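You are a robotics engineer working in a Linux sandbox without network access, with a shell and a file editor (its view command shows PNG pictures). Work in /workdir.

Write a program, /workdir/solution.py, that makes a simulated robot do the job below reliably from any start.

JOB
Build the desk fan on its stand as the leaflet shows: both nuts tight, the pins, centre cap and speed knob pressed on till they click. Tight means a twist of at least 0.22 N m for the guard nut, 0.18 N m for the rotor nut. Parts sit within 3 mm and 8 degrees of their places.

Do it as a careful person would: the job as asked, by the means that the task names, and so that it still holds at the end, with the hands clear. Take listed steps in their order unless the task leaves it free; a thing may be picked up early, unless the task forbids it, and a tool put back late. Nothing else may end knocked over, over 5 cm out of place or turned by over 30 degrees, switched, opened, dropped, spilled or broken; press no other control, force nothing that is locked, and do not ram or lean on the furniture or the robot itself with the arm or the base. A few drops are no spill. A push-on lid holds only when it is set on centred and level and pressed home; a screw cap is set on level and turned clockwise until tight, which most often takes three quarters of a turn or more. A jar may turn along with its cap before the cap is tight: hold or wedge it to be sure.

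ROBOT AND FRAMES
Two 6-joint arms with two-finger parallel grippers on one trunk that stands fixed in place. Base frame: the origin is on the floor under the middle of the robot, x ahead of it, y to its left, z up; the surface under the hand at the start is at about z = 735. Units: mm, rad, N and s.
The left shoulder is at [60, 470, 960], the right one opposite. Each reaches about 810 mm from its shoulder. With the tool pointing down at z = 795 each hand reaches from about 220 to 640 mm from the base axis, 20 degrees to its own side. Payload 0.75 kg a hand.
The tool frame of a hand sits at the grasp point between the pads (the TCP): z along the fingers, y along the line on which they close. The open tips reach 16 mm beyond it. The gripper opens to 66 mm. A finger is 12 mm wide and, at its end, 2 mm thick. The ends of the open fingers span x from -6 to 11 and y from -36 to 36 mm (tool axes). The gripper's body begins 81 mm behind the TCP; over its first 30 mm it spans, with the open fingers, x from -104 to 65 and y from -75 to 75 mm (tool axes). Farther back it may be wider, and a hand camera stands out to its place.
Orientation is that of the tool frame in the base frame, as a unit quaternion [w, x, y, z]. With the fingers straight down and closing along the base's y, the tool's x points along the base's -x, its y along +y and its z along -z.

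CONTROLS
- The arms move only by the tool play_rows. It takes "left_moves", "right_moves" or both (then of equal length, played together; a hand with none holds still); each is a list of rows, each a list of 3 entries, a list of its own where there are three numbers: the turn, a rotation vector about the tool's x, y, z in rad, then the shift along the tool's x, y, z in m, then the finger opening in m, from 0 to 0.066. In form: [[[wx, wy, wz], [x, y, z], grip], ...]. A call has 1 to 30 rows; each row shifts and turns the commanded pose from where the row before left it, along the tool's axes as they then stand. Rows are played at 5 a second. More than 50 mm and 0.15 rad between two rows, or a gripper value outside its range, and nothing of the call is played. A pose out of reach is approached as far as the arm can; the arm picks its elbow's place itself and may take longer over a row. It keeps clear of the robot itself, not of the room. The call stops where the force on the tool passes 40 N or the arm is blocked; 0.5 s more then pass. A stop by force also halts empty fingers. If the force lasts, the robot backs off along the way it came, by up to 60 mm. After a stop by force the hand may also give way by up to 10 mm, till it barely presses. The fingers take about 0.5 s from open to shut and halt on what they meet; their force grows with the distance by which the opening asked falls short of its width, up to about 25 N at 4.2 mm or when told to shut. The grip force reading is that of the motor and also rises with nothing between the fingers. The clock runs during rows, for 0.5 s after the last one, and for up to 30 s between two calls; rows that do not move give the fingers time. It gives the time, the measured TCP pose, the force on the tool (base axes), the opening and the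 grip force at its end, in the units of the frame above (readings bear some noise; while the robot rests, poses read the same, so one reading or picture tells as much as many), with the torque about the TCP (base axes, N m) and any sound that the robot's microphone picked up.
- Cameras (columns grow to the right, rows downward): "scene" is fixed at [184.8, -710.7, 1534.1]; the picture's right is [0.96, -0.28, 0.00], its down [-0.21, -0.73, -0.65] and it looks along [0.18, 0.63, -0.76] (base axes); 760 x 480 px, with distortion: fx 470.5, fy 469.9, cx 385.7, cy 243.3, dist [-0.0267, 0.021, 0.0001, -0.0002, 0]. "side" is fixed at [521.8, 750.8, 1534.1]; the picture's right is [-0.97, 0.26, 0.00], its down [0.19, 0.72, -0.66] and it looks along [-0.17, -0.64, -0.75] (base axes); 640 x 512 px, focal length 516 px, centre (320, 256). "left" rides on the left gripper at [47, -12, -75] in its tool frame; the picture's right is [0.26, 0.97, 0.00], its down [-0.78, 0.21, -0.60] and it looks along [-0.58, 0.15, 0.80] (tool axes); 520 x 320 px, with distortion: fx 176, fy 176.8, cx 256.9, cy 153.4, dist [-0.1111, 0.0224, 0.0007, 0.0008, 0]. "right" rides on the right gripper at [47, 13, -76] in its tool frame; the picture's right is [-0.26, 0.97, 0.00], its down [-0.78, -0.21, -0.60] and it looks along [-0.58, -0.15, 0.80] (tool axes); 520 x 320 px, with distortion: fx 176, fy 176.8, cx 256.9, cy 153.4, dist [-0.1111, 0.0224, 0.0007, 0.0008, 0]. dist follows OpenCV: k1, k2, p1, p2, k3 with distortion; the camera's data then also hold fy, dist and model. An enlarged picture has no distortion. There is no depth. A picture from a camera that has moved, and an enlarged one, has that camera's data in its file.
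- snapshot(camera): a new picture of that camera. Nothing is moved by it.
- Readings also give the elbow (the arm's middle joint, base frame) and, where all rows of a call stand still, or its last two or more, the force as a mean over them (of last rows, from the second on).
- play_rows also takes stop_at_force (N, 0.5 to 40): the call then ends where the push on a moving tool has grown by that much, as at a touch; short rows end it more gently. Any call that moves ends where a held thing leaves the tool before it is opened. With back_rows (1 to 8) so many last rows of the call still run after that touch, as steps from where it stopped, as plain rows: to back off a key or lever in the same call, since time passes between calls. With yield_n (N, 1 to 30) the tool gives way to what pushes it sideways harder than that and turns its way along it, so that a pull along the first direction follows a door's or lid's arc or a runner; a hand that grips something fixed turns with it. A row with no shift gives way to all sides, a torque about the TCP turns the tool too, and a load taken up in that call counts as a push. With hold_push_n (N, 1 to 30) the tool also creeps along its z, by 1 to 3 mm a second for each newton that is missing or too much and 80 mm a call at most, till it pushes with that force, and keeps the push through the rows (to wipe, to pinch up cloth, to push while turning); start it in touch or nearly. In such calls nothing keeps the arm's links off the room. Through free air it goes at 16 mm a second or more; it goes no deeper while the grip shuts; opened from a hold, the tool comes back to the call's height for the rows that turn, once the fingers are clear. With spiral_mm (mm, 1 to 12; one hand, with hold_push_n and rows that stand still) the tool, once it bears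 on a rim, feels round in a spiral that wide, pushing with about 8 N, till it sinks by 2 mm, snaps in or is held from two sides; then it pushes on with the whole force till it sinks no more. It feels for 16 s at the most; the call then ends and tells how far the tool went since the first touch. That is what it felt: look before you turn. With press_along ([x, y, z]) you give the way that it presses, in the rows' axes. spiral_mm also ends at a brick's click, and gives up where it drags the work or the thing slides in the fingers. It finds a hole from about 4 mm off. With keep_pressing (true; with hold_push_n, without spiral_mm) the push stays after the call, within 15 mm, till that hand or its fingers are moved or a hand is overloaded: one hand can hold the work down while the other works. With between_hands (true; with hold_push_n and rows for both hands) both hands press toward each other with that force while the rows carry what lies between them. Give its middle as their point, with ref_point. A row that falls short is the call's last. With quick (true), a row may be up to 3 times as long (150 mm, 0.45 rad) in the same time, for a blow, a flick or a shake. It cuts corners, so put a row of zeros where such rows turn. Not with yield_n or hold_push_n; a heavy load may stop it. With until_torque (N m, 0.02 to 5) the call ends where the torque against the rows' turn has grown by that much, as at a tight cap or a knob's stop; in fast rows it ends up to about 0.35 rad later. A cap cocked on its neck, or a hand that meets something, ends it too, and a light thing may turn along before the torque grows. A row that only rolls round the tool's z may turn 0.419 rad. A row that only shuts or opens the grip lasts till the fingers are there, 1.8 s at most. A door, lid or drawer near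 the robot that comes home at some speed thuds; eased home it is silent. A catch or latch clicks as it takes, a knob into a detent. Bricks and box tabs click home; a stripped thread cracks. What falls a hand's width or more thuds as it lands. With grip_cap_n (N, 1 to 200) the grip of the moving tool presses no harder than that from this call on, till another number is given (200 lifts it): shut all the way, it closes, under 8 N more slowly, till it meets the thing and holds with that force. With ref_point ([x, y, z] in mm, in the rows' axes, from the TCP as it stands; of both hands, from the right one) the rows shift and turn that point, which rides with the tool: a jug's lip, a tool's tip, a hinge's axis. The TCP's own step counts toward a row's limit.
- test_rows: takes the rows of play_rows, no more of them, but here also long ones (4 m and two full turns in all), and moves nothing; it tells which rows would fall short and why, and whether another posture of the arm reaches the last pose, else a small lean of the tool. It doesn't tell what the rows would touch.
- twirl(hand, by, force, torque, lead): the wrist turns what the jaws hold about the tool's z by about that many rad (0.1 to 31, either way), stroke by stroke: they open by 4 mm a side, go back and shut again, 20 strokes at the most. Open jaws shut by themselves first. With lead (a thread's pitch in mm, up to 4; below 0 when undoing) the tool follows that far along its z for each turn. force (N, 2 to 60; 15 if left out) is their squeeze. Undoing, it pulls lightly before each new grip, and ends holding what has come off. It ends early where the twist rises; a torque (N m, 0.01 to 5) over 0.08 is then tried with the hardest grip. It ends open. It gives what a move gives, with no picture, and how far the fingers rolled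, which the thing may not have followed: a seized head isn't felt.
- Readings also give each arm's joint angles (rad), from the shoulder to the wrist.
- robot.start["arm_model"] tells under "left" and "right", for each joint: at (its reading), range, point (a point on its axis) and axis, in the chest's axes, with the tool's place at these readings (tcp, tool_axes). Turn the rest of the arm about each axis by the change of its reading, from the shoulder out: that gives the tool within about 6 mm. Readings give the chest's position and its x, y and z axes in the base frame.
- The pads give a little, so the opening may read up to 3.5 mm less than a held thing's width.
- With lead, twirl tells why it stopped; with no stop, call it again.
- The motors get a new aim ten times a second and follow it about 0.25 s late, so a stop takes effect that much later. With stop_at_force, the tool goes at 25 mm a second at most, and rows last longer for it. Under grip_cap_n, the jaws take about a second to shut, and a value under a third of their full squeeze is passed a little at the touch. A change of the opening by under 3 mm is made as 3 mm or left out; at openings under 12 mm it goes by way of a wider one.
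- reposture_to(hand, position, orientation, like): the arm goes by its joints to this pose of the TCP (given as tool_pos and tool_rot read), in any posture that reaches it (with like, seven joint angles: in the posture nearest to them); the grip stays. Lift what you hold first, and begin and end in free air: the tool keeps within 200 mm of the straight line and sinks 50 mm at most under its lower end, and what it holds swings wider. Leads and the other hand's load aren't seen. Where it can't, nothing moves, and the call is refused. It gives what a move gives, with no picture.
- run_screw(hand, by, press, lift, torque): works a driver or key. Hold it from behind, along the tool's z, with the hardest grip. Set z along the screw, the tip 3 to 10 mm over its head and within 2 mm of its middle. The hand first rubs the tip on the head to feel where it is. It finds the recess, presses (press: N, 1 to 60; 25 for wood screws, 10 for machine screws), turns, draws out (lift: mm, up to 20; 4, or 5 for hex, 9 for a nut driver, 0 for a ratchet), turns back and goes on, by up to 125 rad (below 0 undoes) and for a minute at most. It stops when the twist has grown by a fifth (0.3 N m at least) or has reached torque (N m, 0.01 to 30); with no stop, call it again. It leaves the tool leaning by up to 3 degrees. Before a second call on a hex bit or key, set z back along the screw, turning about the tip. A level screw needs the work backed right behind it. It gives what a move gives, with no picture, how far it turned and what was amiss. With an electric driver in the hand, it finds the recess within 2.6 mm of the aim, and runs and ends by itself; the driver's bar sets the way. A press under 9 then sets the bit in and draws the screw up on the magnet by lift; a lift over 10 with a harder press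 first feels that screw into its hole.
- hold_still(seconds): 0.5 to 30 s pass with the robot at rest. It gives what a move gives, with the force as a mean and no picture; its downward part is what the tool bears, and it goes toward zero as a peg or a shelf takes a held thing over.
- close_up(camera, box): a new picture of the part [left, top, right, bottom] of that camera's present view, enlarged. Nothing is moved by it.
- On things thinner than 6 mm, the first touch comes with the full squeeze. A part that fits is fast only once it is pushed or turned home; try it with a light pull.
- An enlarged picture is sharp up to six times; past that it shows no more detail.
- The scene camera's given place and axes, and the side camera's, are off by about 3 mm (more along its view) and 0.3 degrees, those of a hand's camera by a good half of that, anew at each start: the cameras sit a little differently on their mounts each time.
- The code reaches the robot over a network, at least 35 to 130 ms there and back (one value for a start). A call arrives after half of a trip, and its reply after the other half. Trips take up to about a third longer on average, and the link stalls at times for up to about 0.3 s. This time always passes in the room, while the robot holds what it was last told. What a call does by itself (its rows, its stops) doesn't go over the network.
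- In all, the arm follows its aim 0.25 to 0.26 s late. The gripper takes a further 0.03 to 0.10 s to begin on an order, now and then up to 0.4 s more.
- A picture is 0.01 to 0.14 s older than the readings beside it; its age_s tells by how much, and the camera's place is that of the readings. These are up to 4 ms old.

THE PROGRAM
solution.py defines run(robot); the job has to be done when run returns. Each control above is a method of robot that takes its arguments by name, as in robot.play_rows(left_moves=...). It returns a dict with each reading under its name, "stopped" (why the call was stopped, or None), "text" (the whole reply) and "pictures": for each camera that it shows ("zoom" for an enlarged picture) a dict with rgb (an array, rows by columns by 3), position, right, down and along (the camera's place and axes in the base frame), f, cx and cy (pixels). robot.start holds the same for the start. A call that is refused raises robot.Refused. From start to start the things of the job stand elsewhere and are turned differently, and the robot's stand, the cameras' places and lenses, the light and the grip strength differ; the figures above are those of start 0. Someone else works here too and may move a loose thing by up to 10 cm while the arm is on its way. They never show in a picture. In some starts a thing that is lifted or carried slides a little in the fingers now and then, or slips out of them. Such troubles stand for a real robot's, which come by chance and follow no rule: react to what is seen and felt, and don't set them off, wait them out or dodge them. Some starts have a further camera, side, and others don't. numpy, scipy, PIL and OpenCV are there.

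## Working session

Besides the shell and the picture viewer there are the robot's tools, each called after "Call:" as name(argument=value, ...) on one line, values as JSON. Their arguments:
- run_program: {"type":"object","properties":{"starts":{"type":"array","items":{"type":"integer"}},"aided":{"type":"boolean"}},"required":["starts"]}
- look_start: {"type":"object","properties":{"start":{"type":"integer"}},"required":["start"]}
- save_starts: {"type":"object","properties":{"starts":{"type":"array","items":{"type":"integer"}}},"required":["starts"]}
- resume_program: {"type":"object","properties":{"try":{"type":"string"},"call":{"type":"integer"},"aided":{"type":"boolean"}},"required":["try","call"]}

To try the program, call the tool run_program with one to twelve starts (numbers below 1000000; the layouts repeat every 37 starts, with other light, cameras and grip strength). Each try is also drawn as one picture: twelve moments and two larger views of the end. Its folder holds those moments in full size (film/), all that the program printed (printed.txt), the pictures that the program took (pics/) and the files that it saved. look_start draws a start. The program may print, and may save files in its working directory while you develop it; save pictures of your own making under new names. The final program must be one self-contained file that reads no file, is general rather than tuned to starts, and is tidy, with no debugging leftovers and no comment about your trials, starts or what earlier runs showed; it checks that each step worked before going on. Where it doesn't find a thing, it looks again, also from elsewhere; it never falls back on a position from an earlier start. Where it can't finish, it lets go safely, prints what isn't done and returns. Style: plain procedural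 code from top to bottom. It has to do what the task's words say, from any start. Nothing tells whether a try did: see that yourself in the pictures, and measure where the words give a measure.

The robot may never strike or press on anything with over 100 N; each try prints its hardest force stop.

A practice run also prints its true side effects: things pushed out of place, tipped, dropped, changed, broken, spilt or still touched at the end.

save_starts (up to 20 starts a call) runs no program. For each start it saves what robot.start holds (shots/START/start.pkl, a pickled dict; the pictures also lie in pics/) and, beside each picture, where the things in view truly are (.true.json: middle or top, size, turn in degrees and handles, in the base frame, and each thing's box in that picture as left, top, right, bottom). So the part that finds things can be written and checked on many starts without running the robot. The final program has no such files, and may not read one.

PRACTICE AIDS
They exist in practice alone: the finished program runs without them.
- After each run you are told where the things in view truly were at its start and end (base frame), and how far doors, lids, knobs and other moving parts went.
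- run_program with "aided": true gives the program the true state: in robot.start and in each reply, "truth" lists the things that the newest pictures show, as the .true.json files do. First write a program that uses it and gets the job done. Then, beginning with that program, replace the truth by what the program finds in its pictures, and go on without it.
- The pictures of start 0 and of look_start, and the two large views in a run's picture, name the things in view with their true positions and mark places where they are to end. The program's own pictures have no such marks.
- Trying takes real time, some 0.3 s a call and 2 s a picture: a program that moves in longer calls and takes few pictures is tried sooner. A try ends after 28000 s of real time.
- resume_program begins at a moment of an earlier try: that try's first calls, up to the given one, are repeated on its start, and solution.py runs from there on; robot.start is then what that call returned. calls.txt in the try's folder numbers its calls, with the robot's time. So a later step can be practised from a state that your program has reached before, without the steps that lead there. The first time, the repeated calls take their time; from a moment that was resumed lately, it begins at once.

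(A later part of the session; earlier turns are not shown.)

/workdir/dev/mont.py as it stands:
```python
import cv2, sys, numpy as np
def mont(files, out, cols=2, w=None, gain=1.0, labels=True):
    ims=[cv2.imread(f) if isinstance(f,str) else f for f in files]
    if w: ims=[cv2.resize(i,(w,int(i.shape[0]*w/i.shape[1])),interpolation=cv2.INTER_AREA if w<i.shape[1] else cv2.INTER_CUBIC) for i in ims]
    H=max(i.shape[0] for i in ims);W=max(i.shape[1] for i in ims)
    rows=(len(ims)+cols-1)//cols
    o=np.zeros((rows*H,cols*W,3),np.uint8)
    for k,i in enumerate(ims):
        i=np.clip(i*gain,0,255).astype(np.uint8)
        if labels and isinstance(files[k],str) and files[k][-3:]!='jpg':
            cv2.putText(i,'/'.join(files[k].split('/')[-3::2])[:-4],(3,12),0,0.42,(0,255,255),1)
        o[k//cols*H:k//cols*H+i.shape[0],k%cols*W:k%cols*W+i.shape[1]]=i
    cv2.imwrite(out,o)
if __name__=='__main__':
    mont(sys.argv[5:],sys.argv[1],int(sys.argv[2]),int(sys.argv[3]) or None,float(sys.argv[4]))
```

```bash
cd /workdir/dev/src; cat 75_site.py 80_mounting.py
```

```text
# ---------------------------------------------------------------- a place to build in

POST, LUG = (0, -112.1), 100.0
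NEAR = np.array([1, 1, 0, 0, 0, 100])  # weighs a turn of the stand against a shift
# kind: its height on the stand
SEATS = {"knob": 19.7, "rear guard": 94.6, "guard nut": 98.3, "spacer": 110.8, "hub": 120.9, "blade": 125,
         "cover": 139.2, "rotor nut": 153.8, "front guard": 134.3, "pin": 145.3, "cap": 195.3}


def seats_for(kind):
    """Every pose, in the stand's frame, that a part of this kind may have on the fan."""
    quarters = np.array([upright(yaw=k * PI / 2) for k in range(4)])
    spins = np.array([upright(z=SEATS[kind], yaw=k * PI / 12) for k in range(24)])
    if kind == "pin":
        return (quarters[:, None] @ upright(yaw=PI / 4) @ upright(LUG) @ spins).reshape(-1, 4, 4)
    if kind in ROUND:
        return upright(*POST) @ spins if kind == "knob" else spins
    return quarters @ upright(17 * (kind == "blade"), 0, SEATS[kind])


def reach_costs(points, tilts=TILTS, rise=35):
    """For each hand, how awkward it is to bring the fingertips to the points."""
    costs = []
    for hand in HANDS:
        heading = np.arctan2(*(points - SHOULDER[hand]).T[1::-1])
        costs.append([arm_cost(hand, pointing(points + (0, 0, 15), heading, tilt * DEG), rise) for tilt in tilts])
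    return np.min(costs, 1)


def loose_parts():
    return [name for name in parts() if NODES[name]["parent"] is None and name not in ("stand", "rack")]


def stages_to(sites):
    """The poses through which the stand slides to each of the sites."""
    here = where("stand")
    turns = wrap(np.arctan2(sites[:, 1, 0], sites[:, 0, 0]) - yaw_of(here))
    return np.array([frame(here[:3, 3] + share * (sites - here)[:, :3, 3], about_z(yaw_of(here) + share * turns))
                     for share in np.arange(1, 7) / 6])


def sliding_costs(sites, grips):
    """How awkward it is to slide the stand with each hand, to each site and in each grip."""
    return np.array([arm_cost(hand, stages_to(sites)[:, :, None] @ grips, 20).max(0) for hand in HANDS])


def handover_costs(sites):
    """For the fan at each site, how awkward the best spot is at which the other hand can leave a part for the left
    and for the right one."""
    roomy = cv2.distanceTransform(JOB.ground, cv2.DIST_L2, 3)[::25, ::25] > 45
    spots = np.c_[GRID[::25, ::25][roomy], np.full(roomy.sum(), JOB.table)]
    cost = reach_costs(spots, TILTS[:4]) + reach_costs(spots, (0,))[::-1]
    spots, cost = spots[cost.min(0) < np.inf], cost[:, None, cost.min(0) < np.inf]
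    wrists = [spots + 100 * unit((SHOULDER[hand] - spots) * (1, 1, 0)) for hand in HANDS]
    room = np.min([norm(sites[:, None, :3, 3] - points, axis=2) for points in [spots, *wrists]], 0)
    x, y = np.moveaxis(np.linalg.inv(sites)[:, :2] @ np.c_[spots, np.ones(len(spots))].T, 1, 0)
    blocked = (room < 130) | (abs(x) < 110) & (abs(y + 35) < 145)
    return RELAY + np.where(blocked, np.inf, cost + 0.04 * np.maximum(175 - room, 0)).min(2, initial=15)


def site_costs(sites):
    """How hard it is to build the fan with its stand at each of these poses."""
    def at(x, y, z):
        return (sites @ (x, y, z, 1))[:, :3]

    placing = {"knob": reach_costs(at(*POST, 25), (0, 15)) + 0.1 * np.maximum(280 - at(*POST, 0)[:, 0], 0)}
    for k, (pin, blade) in enumerate(zip(names_of("pin"), names_of("blade"))):
        lug = np.array([sites @ upright(yaw=(k + 0.5) * PI / 2) @ tips_at((LUG, 0, 150), turn, -45 * DEG)
                        for turn in (-0.3, 0, 0.3)])
        slot = np.array([sites @ upright(yaw=k * PI / 2) @ tips_at((17, 0, 143), 0, tilt * DEG) for tilt in (-15, -28)])
        placing[pin] = np.array([arm_cost(hand, lug, 45).min(0) for hand in HANDS])
        placing[blade] = np.minimum([arm_cost(hand, slot, 45).min(0) for hand in HANDS],
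                                    reach_costs(at(*about_z(k * PI / 2) @ (17, 0, 143)), (0,), 45))
    on_shaft, handover = 1.5 * reach_costs(at(0, 0, 130), rise=80), handover_costs(sites)
    total = 3 * (reach_costs(at(0, 0, 102), (0,), 110) + reach_costs(at(0, 0, 158), (0,), 50)).min(0)  # the screwing
    back = np.linalg.inv(stages_to(sites))
    for name in loose_parts():
        kind, outline = NODES[name]["kind"], apply(where(name), skin_of(shape_of(name))[::8])
        taking = np.minimum(reach_costs(outline.mean(0, keepdims=True)), 99)
        near = back[:, :, :2] @ np.c_[outline, np.ones(len(outline))].T
        under = ((abs(near[:, :, 0]) < 80) & (abs(near[:, :, 1] + 35) < 113)).any((0, 2))
        beside = norm(near[-1].mean(-1), axis=1) < 165 * (kind not in ("knob", "rear guard"))
        in_the_way = (under | beside) * RELAY * (4 if kind.endswith("guard") else 1)
        passing = handover * (3 if kind.endswith("guard") else 1)
        fetching = np.maximum(np.minimum(taking - taking.min(), passing), in_the_way)
        total = total + (placing.get(name, on_shaft) + fetching).min(0)
    return total


def choose_site():
    """Where the stand should be: where it is, unless another place is much easier."""
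    here = where("stand")
    x, y, yaw = np.mgrid[JOB.edge + 55:600:20, -280:281:20, 0:2 * PI - 0.01:PI / 12].reshape(3, -1)
    sites = frame(np.c_[x, y, 0 * x + JOB.table], about_z(yaw))
    free = JOB.ground.copy()
    if "rack" in NODES:
        cv2.fillConvexPoly(free, footprint(SHAPES["rack"], where("rack")), 0)
    foot = stages_to(sites)[1:, :, :2] @ np.c_[SHAPES["stand"]["edges"][:20, :3], np.ones(20)].T
    u, v = np.moveaxis(np.clip(np.int32(foot - CORNER[:, None]), 0, (CELL * CELLS - 1)[:, None]), 2, 0)
    sites = np.r_[[here], sites[(cv2.distanceTransform(free, cv2.DIST_L2, 3)[u, v] > 12).all((0, 2))]]
    cost = site_costs(sites) + 4 * (np.arange(len(sites)) > 0) + 0.003 * norm((sites - here)[:, :3, 3], axis=1)
    cost += 0.5 * norm((sites - here)[:, :3, 0], axis=1)
    grips, _, _, taking = taking_costs("stand", standing("stand"))
    best = np.argsort(cost)[:300]
    sliding = sliding_costs(sites[best], grips) + taking
    choice = best[np.argmin(cost[best] + sliding.min((0, 2)) * (best > 0))]
    say("SITE", here[:2, 3], round(yaw_of(here) / DEG), "->", sites[choice][:2, 3], round(yaw_of(sites[choice]) / DEG), "cost", np.array([cost[choice], cost[0], cost.min()]), sliding.min((0, 2))[best == choice])  # dev
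    return sites[choice], choice > 0


def in_the_way(name, planned, margin):
    """Whether the part stands where the planned things are to be, or could not be taken from beside the fan."""
    skin = apply(where(name), skin_of(shape_of(name)))
    swept = np.concatenate([skin * (1, 1, 0) + (0, 0, JOB.table + z) for z in (10, 100, 115, 135)])
    if min(distances(shape, apply(inv(X), swept)).min() for shape, X in planned) < margin:
        return True
    later = taking_costs(name, standing(name, "stand") + planned[:3])[3].min()
    return later > max(taking_costs(name, standing(name))[3].min() + 1, 1.8)


def make_room(names, planned, margin):
    """Puts aside those of the parts that are in the way of the planned things."""
    site = JOB.planned[0][1]
    for name in sorted(names, key=lambda n: norm(where(n)[:3, 3] - site[:3, 3])):
        set_upright(name)
        if in_the_way(name, planned, margin):
            kind = NODES[name]["kind"]
            way = plan(name, site @ seats_for(kind), 60, kind in TIGHT, aside=True)
            say("ASIDE", name, way["hand"], "cost %.2f" % way["cost"], way["goal"][:3, 3].round())  # dev
            if way["cost"] < np.inf:
                take(name, way)
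                put_down(way["hand"], name, way["goal"])


def plan_fan(site):
    JOB.planned = [(SHAPES["stand"], site)] + [(SHAPES[kind], site @ seats_for(kind)[0])
                                               for kind in ("rear guard", "front guard")]


def slide_stand(site):
    """The stand is too heavy for one hand to carry, so it slides over the table, pulled up a little."""
    way = easiest_grip("stand", lambda grips: sliding_costs(site[None], grips))
    hand = way["hand"]
    grasp("stand", way)
    for _ in range(4):
        poses = [raised(X @ way["grip"], 7) for X in between(where("stand"), site, 5)]
        stopped = lead(hand, path_through(hand, poses), rest=2)["stopped"]
        if not stopped or ARMS[hand]["width"] < way["width"] - 7:
            break
    state(hand, "slid")  # dev
    bear(hand, 0)
    set_fingers(hand, way["opening"], 3)
    let_go(hand, "stand", None, 0)
    loosen("stand", spread((4, 4, 4), (3, 3, 6)))
    rest_on_table("stand")
    look_at_fan([*fixed_cameras(), hand])


def place_stand():
    site, elsewhere = choose_site()
    for _ in range(3 * elsewhere):
        plan_fan(site)
        JOB.planned += [(SHAPES["stand"], X) for X in stages_to(site[None])[:, 0]]
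        make_room(loose_parts(), JOB.planned[:1] * 3 + JOB.planned[3:], 15)
        slide_stand(site)
        say("SLID", gap(where("stand"), site))  # dev
        if norm(gap(where("stand"), site) * NEAR) < 14:
            break
    plan_fan(where("stand"))


# ---------------------------------------------------------------- mounting a part

# kind: the part that takes it, and its heights on the stand where it meets something narrow
FITS = {"knob": ("stand", 28.2), "rear guard": ("stand", 97.7), "guard nut": ("stand", 109.5),
        "spacer": ("stand", 167, 136.4), "hub": ("stand", 167, 136.4), "blade": ("hub", 138.9),
        "cover": ("stand", 167, 155), "rotor nut": ("stand", 167), "front guard": ("rear guard", 139),
        "pin": ("front guard", 158.8), "cap": ("front guard", 201.3)}
FIRMLY = (7, 11, 15, 19, 23, 27, 30, 33)  # N
IN_THE_GRIP = {"knob": FIRMLY[:5], "cap": FIRMLY[:5], "pin": FIRMLY[:1]}  # what they bear without slipping
WITH_THE_TIPS = {"knob": FIRMLY, "cap": FIRMLY, "pin": FIRMLY, "blade": FIRMLY[:2]}


def fan_for(kind):
    """The stand's frame as the part that takes this kind shows it."""
    base = FITS[kind][0]
    return where(base) @ upright(z=-SEATS.get(base, 0))


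def height_of(name):
    return (inv(fan_for(NODES[name]["kind"])) @ where(name))[2, 3]


def open_seats(name):
    kind = NODES[name]["kind"]
    seats = seats_for(kind)
    for other in mounted():
        if other != name and NODES[other]["kind"] == kind:
            seats = seats[norm((fan_for(kind) @ seats - where(other))[:, :3, 3], axis=1) > 12]
    return seats


def tool_for(name, seat, height):
    """The tool's pose that holds the part over its seat, at this height on the stand."""
    return fan_for(NODES[name]["kind"]) @ raised(seat, height - seat[2, 3]) @ inv(NODES[name]["pose"])


def look_at_fan(cameras, *names):
    """Looks how the stand has shifted, and at these parts."""
    loosen("stand", on_top(1, 0.5))
    guard = [name for name in mounted() if name in ("rear guard", "front guard")][-1:]
    for last in (False, True):
        found = [look(camera, "stand", on_top(4, 4), on_top(10, 15), least=0.66) for camera in cameras]
        if any(found) or last or not any(search_near(c, "stand", 45, 0.68) for c in cameras if c not in HANDS):
            break
    for camera, name in itertools.product(cameras, dict.fromkeys(guard + list(names))):
        if name != "stand":
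            look(camera, name, *[] if any(found) else [on_top(2, 1.5)])


def nearest_seat(name):
    seats = open_seats(name)
    misses = fan_for(NODES[name]["kind"]) @ seats - where(name)
    return seats[norm(misses[:, :3] * [30, 30, 30, 1], axis=(1, 2)).argmin()]


def off_seat(name):
    """How far the part is from the nearest seat: mm sideways, mm too high, and degrees."""
    miss = inv(fan_for(NODES[name]["kind"]) @ nearest_seat(name)) @ where(name)
    angle = lean_of(miss) if NODES[name]["kind"] in ROUND else norm(rotvec(miss))
    return norm(miss[:2, 3]), miss[2, 3], angle / DEG


def suppose_in_place(name, parent):
    """For a part that has left the fingers at its place: it most likely stands in there."""
    kind = NODES[name]["kind"]
    base = FITS[kind][0]
    put_node(name, base, inv(where(base)) @ fan_for(kind) @ raised(nearest_seat(name), 3), spread((1, 1, 3), 3))
    hang(name, parent)


def bring(name):
    """Fetches the part and holds it over its place. Gives the hand and the seat."""
    kind = NODES[name]["kind"]
    (base, gate, *_), seats = FITS[kind], open_seats(name)
    proud = 4 * (kind == "pin")  # the fingers leave a pin before it is pressed home
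    way = fetch(name, raised(fan_for(kind) @ seats, proud), gate - SEATS[kind] - proud + 22, kind in TIGHT)
    hand, seat = way["hand"], seats[way["index"]]
    for rise in (max(25, 160 - gate) if kind != "knob" else 25, 0):
        above = column(hand, tool_for(name, seat, gate + 18), rise)
        if not above:
            raise Trouble(f"out of the {hand} arm's reach")
        travel(hand, true_tool(hand, above[-1]))
        check_load(hand, name)
        look_at_fan([*fixed_cameras(), hand], base, name)
    return hand, seat


def line_up(hand, name, seat, gate):
    """Holds the part just over its way in."""
    if height_of(name) < gate + 3:
        slide_to(hand, raised(where(hand), gate + 9 - height_of(name)), 4)
    slide_to(hand, tool_for(name, seat, gate + 6), 5, rest=1)
    check_load(hand, name)
    look_at_fan([hand], FITS[NODES[name]["kind"]][0])
    settle(hand, tool_for(name, seat, gate + 2.5), (0.6, 1.2, 0.8), NODES[name]["pose"][:3, 3])
    say("lined up", off_seat(name)[0] < 0.7, rel(name))  # dev


def press_down(hand, name, forces, height):
    press(hand, NODES[name]["pose"][:3, 3], forces, height_of(name) - height)


def feel_round(hand):
    """Feels in a spiral for the way in."""
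    arm, down = ARMS[hand], (-where(hand)[2, :3]).tolist()
    if not send(hand, [arm["aim"]] * 5, hold_push_n=8, spiral_mm=3, press_along=down)["stopped"]:
        send(hand, [arm["aim"]] * 8, hold_push_n=1, press_along=down)
        arm["aim"] = arm["q"] + SAG


def enter(hand, name, seat, gate):
    """Gets the part past a narrow place."""
    inside = max(gate - 2.5, seat[2, 3] + 1.5)
    for _ in range(4):
        line_up(hand, name, seat, gate)
        push_to(hand, tool_for(name, seat, max(gate - 5.5, seat[2, 3] - 2)), 2)
        say("pushed", rel(name))  # dev
        press_down(hand, name, (4,), inside)
        if height_of(name) > inside and not JOB.clicks and name != "rear guard":  # held by its rim, it would tip
            feel_round(hand)
            say("spiral", rel(name))  # dev
            press_down(hand, name, (4,), inside)
        if JOB.clicks:
            return
        check_load(hand, name)
        look_at_fan([hand], FITS[NODES[name]["kind"]][0])
        aside, _, angle = off_seat(name)
        say("load", rel(name), np.array(off_seat(name)))  # dev
        if height_of(name) < inside + 0.5 and aside < 3 + max(inside - height_of(name), 0) / 4 and angle < 9:
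            return
    raise Trouble(f"the {name} does not go in")


def release(hand, name):
    bear(hand, 0)
    let_go(hand, name, FITS[NODES[name]["kind"]][0])
    if off_seat(name)[1] < -2:
        suppose_in_place(name, NODES[name]["parent"])


def is_home(name):
    kind = NODES[name]["kind"]
    return JOB.clicks > 0 if kind in CLICKING else kind in TIGHT or (np.abs(off_seat(name)) < (2.4, 1.8, 6.5)).all()


def check_seat(hand, name):
    """Looks whether the part sits as it should, unless a click or its twist has shown that. One that can be pressed
    home afterwards only has to stand in its place."""
    kind = NODES[name]["kind"]
    base = FITS[kind][0]
    loosen(name, spread((0.5, 0.5, 2), 1))
    look_at_fan([*fixed_cameras(), hand], base)
    found = [look(camera, name, spread(3, 6)) for camera in (hand, *fixed_cameras())]
    say("DONE", rel(name), np.array(off_seat(name)), [bool(f) for f in found])  # dev
    in_place = is_home(name) or kind in WITH_THE_TIPS and (np.abs(off_seat(name)) < (3, 9, 12)).all()
    if not (JOB.clicks or kind in TIGHT or any(found) and in_place):
        hang(name, None)
        raise Trouble(f"the {name} does not sit right")
    if is_home(name):
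        seat = inv(where(base)) @ fan_for(kind) @ nearest_seat(name)
        pin_down(name, base, seat, spread((0.4, 0.4, 1), (0.7, 0.7, 1e3 if kind in ROUND else 1.5)))


def top_of(name):
    return frame(apply(where(name), (0, 0, shape_of(name)["edges"][:, 2].max())))


def press_home(name):
    """Presses on the middle of the part with the shut fingertips."""
    hand, touch = easiest_approach(name, top_of(name), NAIL, 0)
    park(other_hand(hand))
    travel(hand, raised(top_of(name) @ touch, 20), 0)
    look_at_fan([hand], name)
    slide_to(hand, raised(top_of(name) @ touch, 3.5), 5)
    settle(hand, raised(top_of(name) @ touch, 3.5), (0.9, 1.5, 3), NAIL)
    push_to(hand, raised(top_of(name) @ touch, -2))
    say("down", apply(where(hand), NAIL) - top_of(name)[:3, 3])  # dev
    JOB.tried.append((hand, where(hand)))
    press(hand, NAIL, WITH_THE_TIPS[NODES[name]["kind"]], off_seat(name)[1] + 6, top_of(name)[:3, 3])
    bear(hand, 0)
    draw_up(hand, 30)
    loosen(name, spread((0, 0, 4), 2))
    return hand


def push_down(hand, name, seat):
    """Pushes the part to its seat. Where it binds, the hand eases off and centres it anew."""
    kind = NODES[name]["kind"]
    for _ in range(3):
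        push_to(hand, tool_for(name, seat, SEATS[kind] - 1))
        say("down", rel(name))  # dev
        if kind in CLICKING or height_of(name) < SEATS[kind] + 6:
            break
        push_to(hand, tool_for(name, seat, height_of(name) + 1))
        say("eased", rel(name))  # dev
    press_down(hand, name, IN_THE_GRIP.get(kind, (3, 7)), SEATS[kind] + (-2.5 if kind in CLICKING else 0.7))


def put_on(name):
    kind = NODES[name]["kind"]
    hand, seat = bring(name)
    for gate in FITS[kind][1:]:
        if gate == FITS[kind][1] or height_of(name) > gate - 2.5:
            enter(hand, name, seat, gate)
    if not JOB.clicks and (kind in CLICKING or height_of(name) > SEATS[kind] + 1.2):
        push_down(hand, name, seat)
    if kind == "front guard":  # its lugs have to lie right over those of the rear guard
        settle(hand, tool_for(name, seat, SEATS[kind] + 1), (0.6, 1, 0.4), NODES[name]["pose"][:3, 3])
    if kind == "pin" and not JOB.clicks and height_of(name) > SEATS[kind] + 5.5:  # it may stand on the lower lug
        feel_round(hand)
        say("spiral", rel(name))  # dev
    release(hand, name)
    check_seat(hand, name)


def fit_on(name):
    clicking = NODES[name]["kind"] in CLICKING
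    if not (clicking and name in mounted()):
        put_on(name)
    for _ in range(2):
        if not is_home(name):
            check_seat(press_home(name), name)
    if not is_home(name):
        if not clicking or off_seat(name)[1] > 4.5:  # it has not caught yet, so it can be taken off again
            hang(name, None)
        raise Trouble(f"the {name} does not go home")
```

```bash
cd /workdir/dev/src; cat 85_nuts.py 90_job.py 55_looking.py
```

```text
# ---------------------------------------------------------------- the nuts

STROKE = 2.85  # the wrist rolls from so far on one side to so far on the other
STEADYING = {"guard nut": 11, "rotor nut": 7}  # N; the harder the press on a nut, the sooner the fingers slip round it


def rolled(hand):
    return -SIDE[hand] * ARMS[hand]["q"][5]


def roll(hand, by, step, **options):
    """Rolls the wrist, clockwise seen from the hand. Gives whether it was stopped."""
    arm, n = ARMS[hand], int(np.ceil(abs(by) / step + 1e-6))
    for k in range(0, n, 30):
        rows = [[[0, 0, by / n], [0, 0, 0], arm["opening"] / 1000]] * min(30, n - k)
        reply = JOB.robot.play_rows(**{hand + "_moves": rows}, **options)
        take_readings(reply)
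        arm["aim"] = arm["q"] if reply["stopped"] else arm["aim"] - np.eye(6)[5] * SIDE[hand] * by / n * len(rows)
        if reply["stopped"]:
            return True
    return False


def leave_on_thread(hand, name):
    on_shaft = upright(z=max(height_of(name), SEATS[name]))
    bear(hand, 0)
    let_go(hand, name, "stand", 12 * (ARMS[hand]["width"] > 5))  # fingers that have lost it stay shut beside it
    put_node(name, "stand", on_shaft, spread((0.3, 0.3, 2), 0.5))


def regrip(hand, name):
    """Lets go, rolls back above the nut, looks how high it stands and takes it anew."""
    width, height, clearance = GRIPS[name]
    leave_on_thread(hand, name)
    ARMS[hand]["opening"] = width + 2 * clearance
    roll(hand, -STROKE - rolled(hand), 0.41)
    rebase(hand)
    look_at_fan([hand, *fixed_cameras()], name)
    say("NUT", rel(name), rel("stand", None))  # dev
    T = where("stand") @ tips_at((0, 0, height_of(name) + height), 0, 0) @ frame((2.5, 0, 0))
    T = T @ upright(yaw=yaw_of(inv(T) @ where(hand)))
    slide_to(hand, raised(T, shape_of(name)["edges"][:, 2].max() - height + 4), 8)
    slide_to(hand, T, 5)
    for _ in range(2):
        if settle(hand, T, (1.2, 1.5, 1.2)):
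            break
    set_fingers(hand, 0, 3)
    say("regrip", gap(where(hand), T)[:3], ARMS[hand]["width"])  # dev
    hang(name, hand)
    if ARMS[hand]["width"] < width - 8:
        raise Trouble(f"the fingers did not close on the {name}")


def tighten(hand, name, force, margin):
    """Turns the nut on in small steps, and presses on it so that the stand does not turn along. The twist counts only
    while the fingertips are clear of what is under the nut."""
    bear(hand, force, (0, 0, TIP[2]))
    twists = [0]
    for _ in range(22):
        roll(hand, 0.03, 0.015)
        twists.append(-ARMS[hand]["twist"])
        say("twist", round(twists[-1], 2), round(apply(inv(where("stand")) @ where(hand), TIP)[2] - SEATS[name], 1))  # dev
        if apply(inv(where("stand")) @ where(hand), TIP)[2] < SEATS[name] + 2.5:
            break
        if min(twists[-2:]) > TIGHT[name] + margin:
            return True
    return False


def hold_on_thread(name):
    """Gets the nut onto its thread and into a hand that points along it. Gives that hand."""
    if name not in mounted():
        hand, seat = bring(name)
        enter(hand, name, seat, FITS[name][1])
        if not is_leaning(NODES[name]["pose"]):
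            return hand
        leave_on_thread(hand, name)
        look_at_fan([hand, *fixed_cameras()], name)
    way = easiest_grip(name, lambda grips: np.where(is_leaning(grips), np.inf, 0))
    grasp(name, way)
    return way["hand"]


def screw_on(name):
    hand, force, margin = hold_on_thread(name), STEADYING[name], 0.12
    for _ in range(24):
        high, stand = height_of(name) - SEATS[name], where("stand")
        if high > 2.2:
            push_to(hand, raised(where(hand), -2.5))
            roll(hand, STROKE - rolled(hand), 0.35, until_torque=0.2)
        elif roll(hand, max(STROKE - 0.7 - rolled(hand), 0), 0.1, until_torque=0.1) and high < 1.5:
            if tighten(hand, name, force, margin):
                release(hand, name)
                return check_seat(hand, name)
            margin = max(margin - 0.02, 0.06)
        say("stroke", round(high, 1), round(rolled(hand), 2), ARMS[hand]["width"])  # dev
        regrip(hand, name)
        if wrap(yaw_of(where("stand")) - yaw_of(stand)) < -6 * DEG:
            force = min(force + 3, 20)
    raise Trouble(f"the {name} does not get tight")


# ---------------------------------------------------------------- when a step fails

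def is_fast(name):
    """Whether the part cannot be lifted off where it is."""
    if name in TIGHT:
        aside, high, _ = off_seat(name)
        return aside < 6 and -6 < high < 7.5
    return name == "stand" or JOB.clicks > 0


def is_at_its_place(name):
    return FITS[NODES[name]["kind"]][0] in ["stand", *mounted()] and off_seat(name)[0] < 15


def set_down(hand, name):
    """Puts what the hand holds on the table, the way it rested before; failing that, lowers it there as it is."""
    for X, leave in ((NODES[name]["rest"], put_down), (lowered(NODES[name]["kind"], where(name)), lower)):
        spot = spot_for(hand, name, X)
        if spot is not None:
            return leave(hand, name, spot)
    raise Trouble(f"no room to put the {name} down")


def free_hands():
    """Sets down what the hands still hold and draws them back."""
    for hand in HANDS:
        name = held_by(hand)
        bear(hand, 0)
        if name and not is_fast(name) and ARMS[hand]["width"] > 1:
            draw_up(hand, 40)
            if ARMS[hand]["width"] > 1:
                set_down(hand, name)
        name = held_by(hand)
        set_fingers(hand, min(ARMS[hand]["width"] + 12, 66), 3)
        if name and is_fast(name):
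            hang(name, None if name == "stand" else FITS[NODES[name]["kind"]][0])
        elif name and is_at_its_place(name):
            suppose_in_place(name, None)
        elif name:
            del NODES[name]
        if not is_parked(hand):
            draw_up(hand, 60)
    for hand in HANDS:
        park(hand)


def take_stock():
    """Looks whether the stand and the parts on the table are where they were, and searches for those that are not."""
    look_at_fan(fixed_cameras())
    gone = [name for name in loose_parts() if where(name)[2, 3] < JOB.table + 15
            and not any(look(camera, name, least=0.65) for camera in fixed_cameras())]
    gone += [name for name in STEPS if name not in NODES]
    say("GONE", gone)  # dev
    if gone:
        find(gone)


def attempt(step, name):
    """Does the step; after any trouble it clears the hands, looks around and begins the step anew."""
    last, JOB.clicks = None, 0
    for _ in range(8):
        try:
            if last:
                free_hands()
            if last and JOB.ground is not None:
                take_stock()
            return step(name)
        except Exception as trouble:
            say("TROUBLE", trouble if isinstance(trouble, Trouble) else traceback.format_exc())  # dev
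            last = trouble
            JOB.tried += [(hand, where(hand)) for hand in HANDS]
    raise Trouble(last)


# ---------------------------------------------------------------- the job

STEPS = [name for kind in ("stand", *SEATS) for name in names_of(kind)]  # the leaflet's order


def carry_out(name):
    if JOB.ground is None:
        survey()
        checkpoint("survey")  # dev
    if name == "stand" or name in STEPS[:3] and norm(gap(where("stand"), JOB.planned[0][1]) * NEAR) > 35:
        place_stand()
    if name == "stand":
        return
    if name not in NODES and find([name]):
        raise Trouble(f"could not find the {name}")
    if JOB.clicks:
        return suppose_in_place(name, FITS[NODES[name]["kind"]][0])
    if name == "rear guard":
        plan_fan(where("stand"))
        make_room([other for other in loose_parts() if other != name], JOB.planned, 25)
    (screw_on if name in TIGHT else fit_on)(name)


def run(robot):
    begin(robot)
    for done, name in enumerate(STEPS):
        try:
            say("=====", name)  # dev
            attempt(carry_out, name)
            checkpoint(name)  # dev
        except Trouble as trouble:
            print(f"Stopped because {trouble}. Not done: {', '.join(STEPS[done:])}.")
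            break
    else:
        print("The fan is built.")
    try:
        free_hands()
    except Exception as trouble:
        print(f"The hands could not be drawn back: {trouble}.")
# ---------------------------------------------------------------- looking

def shape_of(name):
    return SHAPES[NODES[name]["kind"]]


def parts():
    return [name for name, node in NODES.items() if "kind" in node]


def mounted():
    return [name for name in parts() if NODES[name]["parent"] not in (None, *HANDS)]


def corners_of(name):
    return apply(where(name), shape_of(name)["edges"][:, :3])


def whole_view(camera):
    return dict(CAMERAS[camera], pose=where(camera + " camera"))


def zoom(camera, points, margin=0.0):
    """An enlarged picture of the points and margin mm around them, or None if they are out of view."""
    view = whole_view(camera)
    depth = apply(inv(view["pose"]), points)[:, 2]
    uv = project(view, points)[depth > 20]
    if not in_view(view, uv).any():
        return None
    pad = view["f"] * margin / depth[depth > 20].min()
    low, high = np.clip(uv.min(0) - pad, 0, view["size"]), np.clip(uv.max(0) + pad, 0, view["size"])
    half = view["size"] * np.clip(((high - low) / view["size"]).max(), 1 / 6, 1) / 2
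    middle = np.clip((low + high) / 2, half, view["size"] - half)
    box = [int(round(v)) for v in (*(middle - half), *(middle + half))]
    picture = JOB.robot.close_up(camera=camera, box=box)["pictures"]["zoom"]
    return dict(view_of(picture, view["pose"]), camera=camera)


def arm_shape(hand, q):
    """The arm's links and the gripper's body, as far as they hide things from another camera."""
    shape, body = new_shape(), new_shape()
    T, points, _ = linkage(hand, q)
    for a, b, r in ((points[0] - (0, 0, 150), points[0], 70), (points[0], points[2], 55), (points[2], points[3], 40),
                    (apply(T, (0, 0, -235)), apply(T, (0, 0, -110)), 42)):
        add_tube(shape, a, b, r)
    for x0, x1, y in ((-30, 30, 76), (-106, 65, 25)):
        add_block(body, rectangle(x0, x1, -y, y, -81), (0, 0, -60))
    return joined((shape, np.eye(4)), (body, T))


def robot_parts(camera):
    """The pairs of shape and pose with which the robot may hide things from the camera."""
    return ([(finger_shape(ARMS[hand]["width"]), where(hand)) for hand in HANDS]
            + [(arm_shape(hand, ARMS[hand]["q"] + NODES[hand + " arm"]["pose"]), np.eye(4))
               for hand in HANDS if hand != camera])


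def screen_for(name, view):
    """All else that may hide the part in this view."""
    eye, target = view["pose"][:3, 3], where(name)[:3, 3]
    placed = robot_parts(view["camera"])
    for other in parts():
        X = where(other)
        share = np.clip((X[:3, 3] - target) @ (eye - target) / norm(eye - target) ** 2, 0, 1)
        sizes = sum(norm(shape_of(n)["edges"][:, :3], axis=1).max() for n in (name, other))
        if other != name and norm(target + share * (eye - target) - X[:3, 3]) < sizes:
            placed.append((shape_of(other), X))
    return joined(*placed)


def measure(name, view, drifts=(), least=0.62, shape=None):
    """Fits the part in the view and, if it is clearly there, takes that in. Where it fits badly, the part may
    have moved by one of the drifts. Gives the fit, or None."""
    if view is None:
        return None
    view["pose"] = where(view["camera"] + " camera")
    X, A = relative(name, view["camera"] + " camera")
    distance = norm(X[:3, 3] - view["pose"][:3, 3])
    sight = unit(X[:3, 3] - view["pose"][:3, 3])
    size = np.ptp((shape or shape_of(name))["edges"][:, :3], axis=0).max()
    noise = spread(0.12, max(0.15, 20 / size))
    noise[:3, :3] += np.outer(sight, sight) * (max(0.003, 0.25 / size) * distance) ** 2
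    if NODES[name].get("kind") in ROUND:
        noise[3:, 3:] += np.outer(X[:3, 2], X[:3, 2]) * 0.1 ** 2
    screen, best = None if shape else screen_for(name, view), {"match": -1}
    for drift in (np.zeros((6, 6)), *drifts):
        cov = A @ JOB.cov @ A.T + turned(drift, where(NODES[name]["parent"])[:3, :3])
        found = fit(shape or shape_of(name), X, 1.5 * cov + noise, [view], screen)
        if best["match"] < 0 or found["match"] > best["match"] + 0.05 or best["surprise"] > 30:
            best = dict(found, drift=drift)
        if best["count"] <= 25 or best["match"] > 0.8 and best["surprise"] < 30:
            break
    NODES[name]["hidden"] = best["count"] <= 25
    good = best["match"] > least and best["count"] > 25 and best["surprise"] < 40
    seen(name, view, shape or shape_of(name), best, screen, good, X)  # dev
    if good:
        loosen(name, best["drift"])
        damp = np.linalg.inv(np.eye(6) + best["info"] @ noise)
        learn(relative(name, view["camera"] + " camera")[1], damp @ best["info"], damp @ best["pull"])
    return best if good else None


def look(camera, name, *drifts, least=0.62):
    A = relative(name, camera + " camera")[1]
    doubt = np.sqrt(np.trace((A @ JOB.cov @ A.T + sum(drifts[:1]))[:3, :3]))
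    return measure(name, zoom(camera, corners_of(name), 3 + 2 * doubt), drifts, least)


def on_top(mm, deg):
    """How a thing may drift that stays on what it rests on."""
    return spread((mm, mm, 0), (0, 0, deg))


def fixed_cameras():
    return [camera for camera in CAMERAS if camera not in HANDS]


def find_own_fingers(hand):
    """Where the hand's camera sits, from the outline of the open fingers."""
    shape = dict(finger_shape(ARMS[hand]["width"]), blocks=[])
    return measure(hand, zoom(hand, apply(where(hand), shape["edges"][:, :3]), 3), (), 0.6, shape)
```

```bash
cd /workdir; ls runs/046_start44 | head -30; ls runs/046_start44/film | head -20; cat dev/V; grep -n "knob fallen\|knob after\|rotor nut fallen" runs/046_start44/log.txt runs/046_start10/log.txt; sed -n '/===== knob/,/===== spacer/p' runs/046_start44/log.txt | cut -c1-170 | head -40
```

```text
calls.txt
ck_survey.pkl.gz
film
film.png
log.txt
pics
printed.txt
solution.py
state.pkl
v001.jpg
v002.jpg
v003.jpg
v004.jpg
v005.jpg
v006.jpg
v007.jpg
v008.jpg
v009.jpg
v010.jpg
v011.jpg
v012.jpg
v013.jpg
v014.jpg
v015.jpg
v016.jpg
v017.jpg
v018.jpg
v019.jpg
v020.jpg
v021.jpg
00_0s.png
01_28s.png
02_54s.png
03_78s.png
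04_110s.png
05_138s.png
06_191s.png
07_239s.png
08_297s.png
09_380s.png
10_469s.png
11_580s.png
#!/bin/bash
# V start cols width n...  montage of v pictures of the newest run
d=$(/workdir/dev/L $1 $RUN); c=$2; w=$3; shift 3; f=""; for n in "$@"; do f="$f $d/v$(printf %03d $((10#$n))).jpg"; done
python /workdir/dev/mont.py /workdir/view/a.png $c $w 1.0 $f
runs/046_start44/log.txt:67: 138.5 c121   photo 35 scene knob fallen
runs/046_start44/log.txt:309: 421.4 c449   photo 194 scene rotor nut fallen
runs/046_start10/log.txt:78: 162.7 c142   photo 40 scene knob fallen
runs/046_start10/log.txt:103: 218.3 c192   photo 52 scene knob after
runs/046_start10/log.txt:148: 365.7 c303   photo 73 scene rotor nut fallen
 109.5 c103 ===== knob
 113.2 c105   see 032 right knob m0.96 n70 s1  [ 0.2 -1.9 -0.9] [ 0.  -0.1  1.3]
 114.6 c107   see 033 right knob m0.94 n72 s1  [ 0.3  0.4 -0.5] [-0.2 -0.  -0.4]
 117.6 c109 grip knob 24.5 [ 0.71 -1.19  0.42]
 119.2 c111   see 034 right knob m0.92 n73 s1  [-0.4  0.9 -0.8] [-1.  -0.9  1.5]
 127.4 c114 DROP knob 85 [399.25  10.32 826.09]
 138.5 c121   photo 35 scene knob fallen
 138.5 c131   seed knob [558. 340. 750.] 0.38 22
 138.5 c131   seed knob [369.  69. 750.] 0.65 24
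 138.5 c131   seed knob [686. 429. 750.] 0.52 16
 138.5 c131   seed knob [379. 300. 750.] 0.42 30
 138.5 c131   seed knob [490. 298. 750.] 0.33 21
 138.5 c131 FOUND knob [353.02  65.69 748.1 ] [ 1. -0.  0.]
 138.5 c131 PLAN approach left cost 0.71 0.0
 147.1 c133 SEARCH knob left old m0.35 n47 best m0.57 n45 [27.08  7.76 -0.18] lean 89
 147.1 c133   see 036 left knob m0.57 n45 s0  [27.1  7.8 -0.2] [  0.    0.  176.5]
 147.1 c133 TROUBLE no way to take hold of the knob
 158.4 c140   see 037 scene stand m0.88 n754 s2  [-1.   0.5  1.2] [-0.2 -0.1  0. ]
 158.4 c141   see 038 side stand m0.90 n757 s5  [ 0.3  1.6 -0.9] [ 0.2 -0.  -0.1]
 158.4 c142   see 039 scene rear guard m0.94 n731 s1  [-0.3  0.1  0.1] [-0.1  0.1 -0. ]
 158.4 c143   see 040 scene front guard m0.91 n650 s1  [-0.8  0.8  0.6] [-0.1  0.   0. ]
 158.4 c144   see 041 scene cover m0.97 n224 s0  [-0.6  0.5  0.8] [-0.1 -0.   0.3]
 158.4 c145   see 042 scene blade 2 m0.89 n263 s0  [-0.7  1.1  0.9] [-0.1 -0.1 -0.2]
 158.4 c146   see 043 scene blade 3 m0.93 n265 s0  [-0.1  0.4  0.4] [ 0.  -0.   0.1]
 158.4 c147   see 044 scene blade 4 m0.94 n284 s0  [-0.5  0.6  0.9] [ 0.  -0.   0.4]
 158.4 c148   see 045 scene cap m0.96 n141 s0  [-1.7  0.5  2.2] [-0.1  0.1  0.3]
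 158.4 c149   see 046 scene hub m0.98 n412 s0  [-0.2  0.1  0.2] [-0.1  0.   0. ]
 158.4 c150   see 047 scene guard nut m0.98 n295 s0  [ 0.4 -0.3 -0.3] [-0.1  0.  -3.8]
 158.4 c151   see 048 scene rotor nut m0.91 n83 s0  [-1.9  0.9  1.9] [-0.2 -0.   0.8]
 158.4 c152   see 049 scene spacer m0.94 n106 s0  [ 0.9 -0.8 -1. ] [-0.2 -0.   3.9]
 158.4 c153   see 050 scene pin 1 m0.88 n56 s1  [ 1.7 -1.8 -1.5] [ 0.1 -1.7  0.7]
 158.4 c154   see 051 scene pin 2 m0.92 n58 s0  [-2.1  3.1  2.6] [-0.7  0.9  0.1]
 158.4 c155   see 052 scene pin 3 m0.90 n54 s0  [ 0.5 -0.6 -0.5] [-0.3  1.3 -0.4]
 158.4 c156   see 053 scene pin 4 m0.86 n61 s1  [ 0.6 -0.  -0.1] [ 0.4 -2.3  1.1]
 158.4 c157   see 054 scene blade 1 m0.87 n228 s0  [-0.9  0.8  0.8] [-0.1 -0.1  0.1]
 158.4 c158   see 055 scene knob m0.61 n80 s5 BAD [ 3.  -2.2  1.1] [-1.   0.3  6. ]
 158.4 c159   see 056 side knob m0.47 n83 s12 BAD [ 7.3 -4.1  0.2] [-0.7  1.4 -4.3]
 158.4 c159 GONE ['knob']
 158.4 c169   seed knob [556. 346. 750.] 0.43 22
 158.4 c169   seed knob [369.  69. 750.] 0.47 26
```

```bash
cd /workdir; python dev/mont.py view/a.png 3 520 1.0 runs/046_start44/v035.jpg runs/046_start44/v036.jpg runs/046_start44/film/05_138s.png runs/046_start44/film/06_191s.png runs/046_start44/film/11_580s.png runs/046_start10/v073.jpg
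```

```text
(no output)
```

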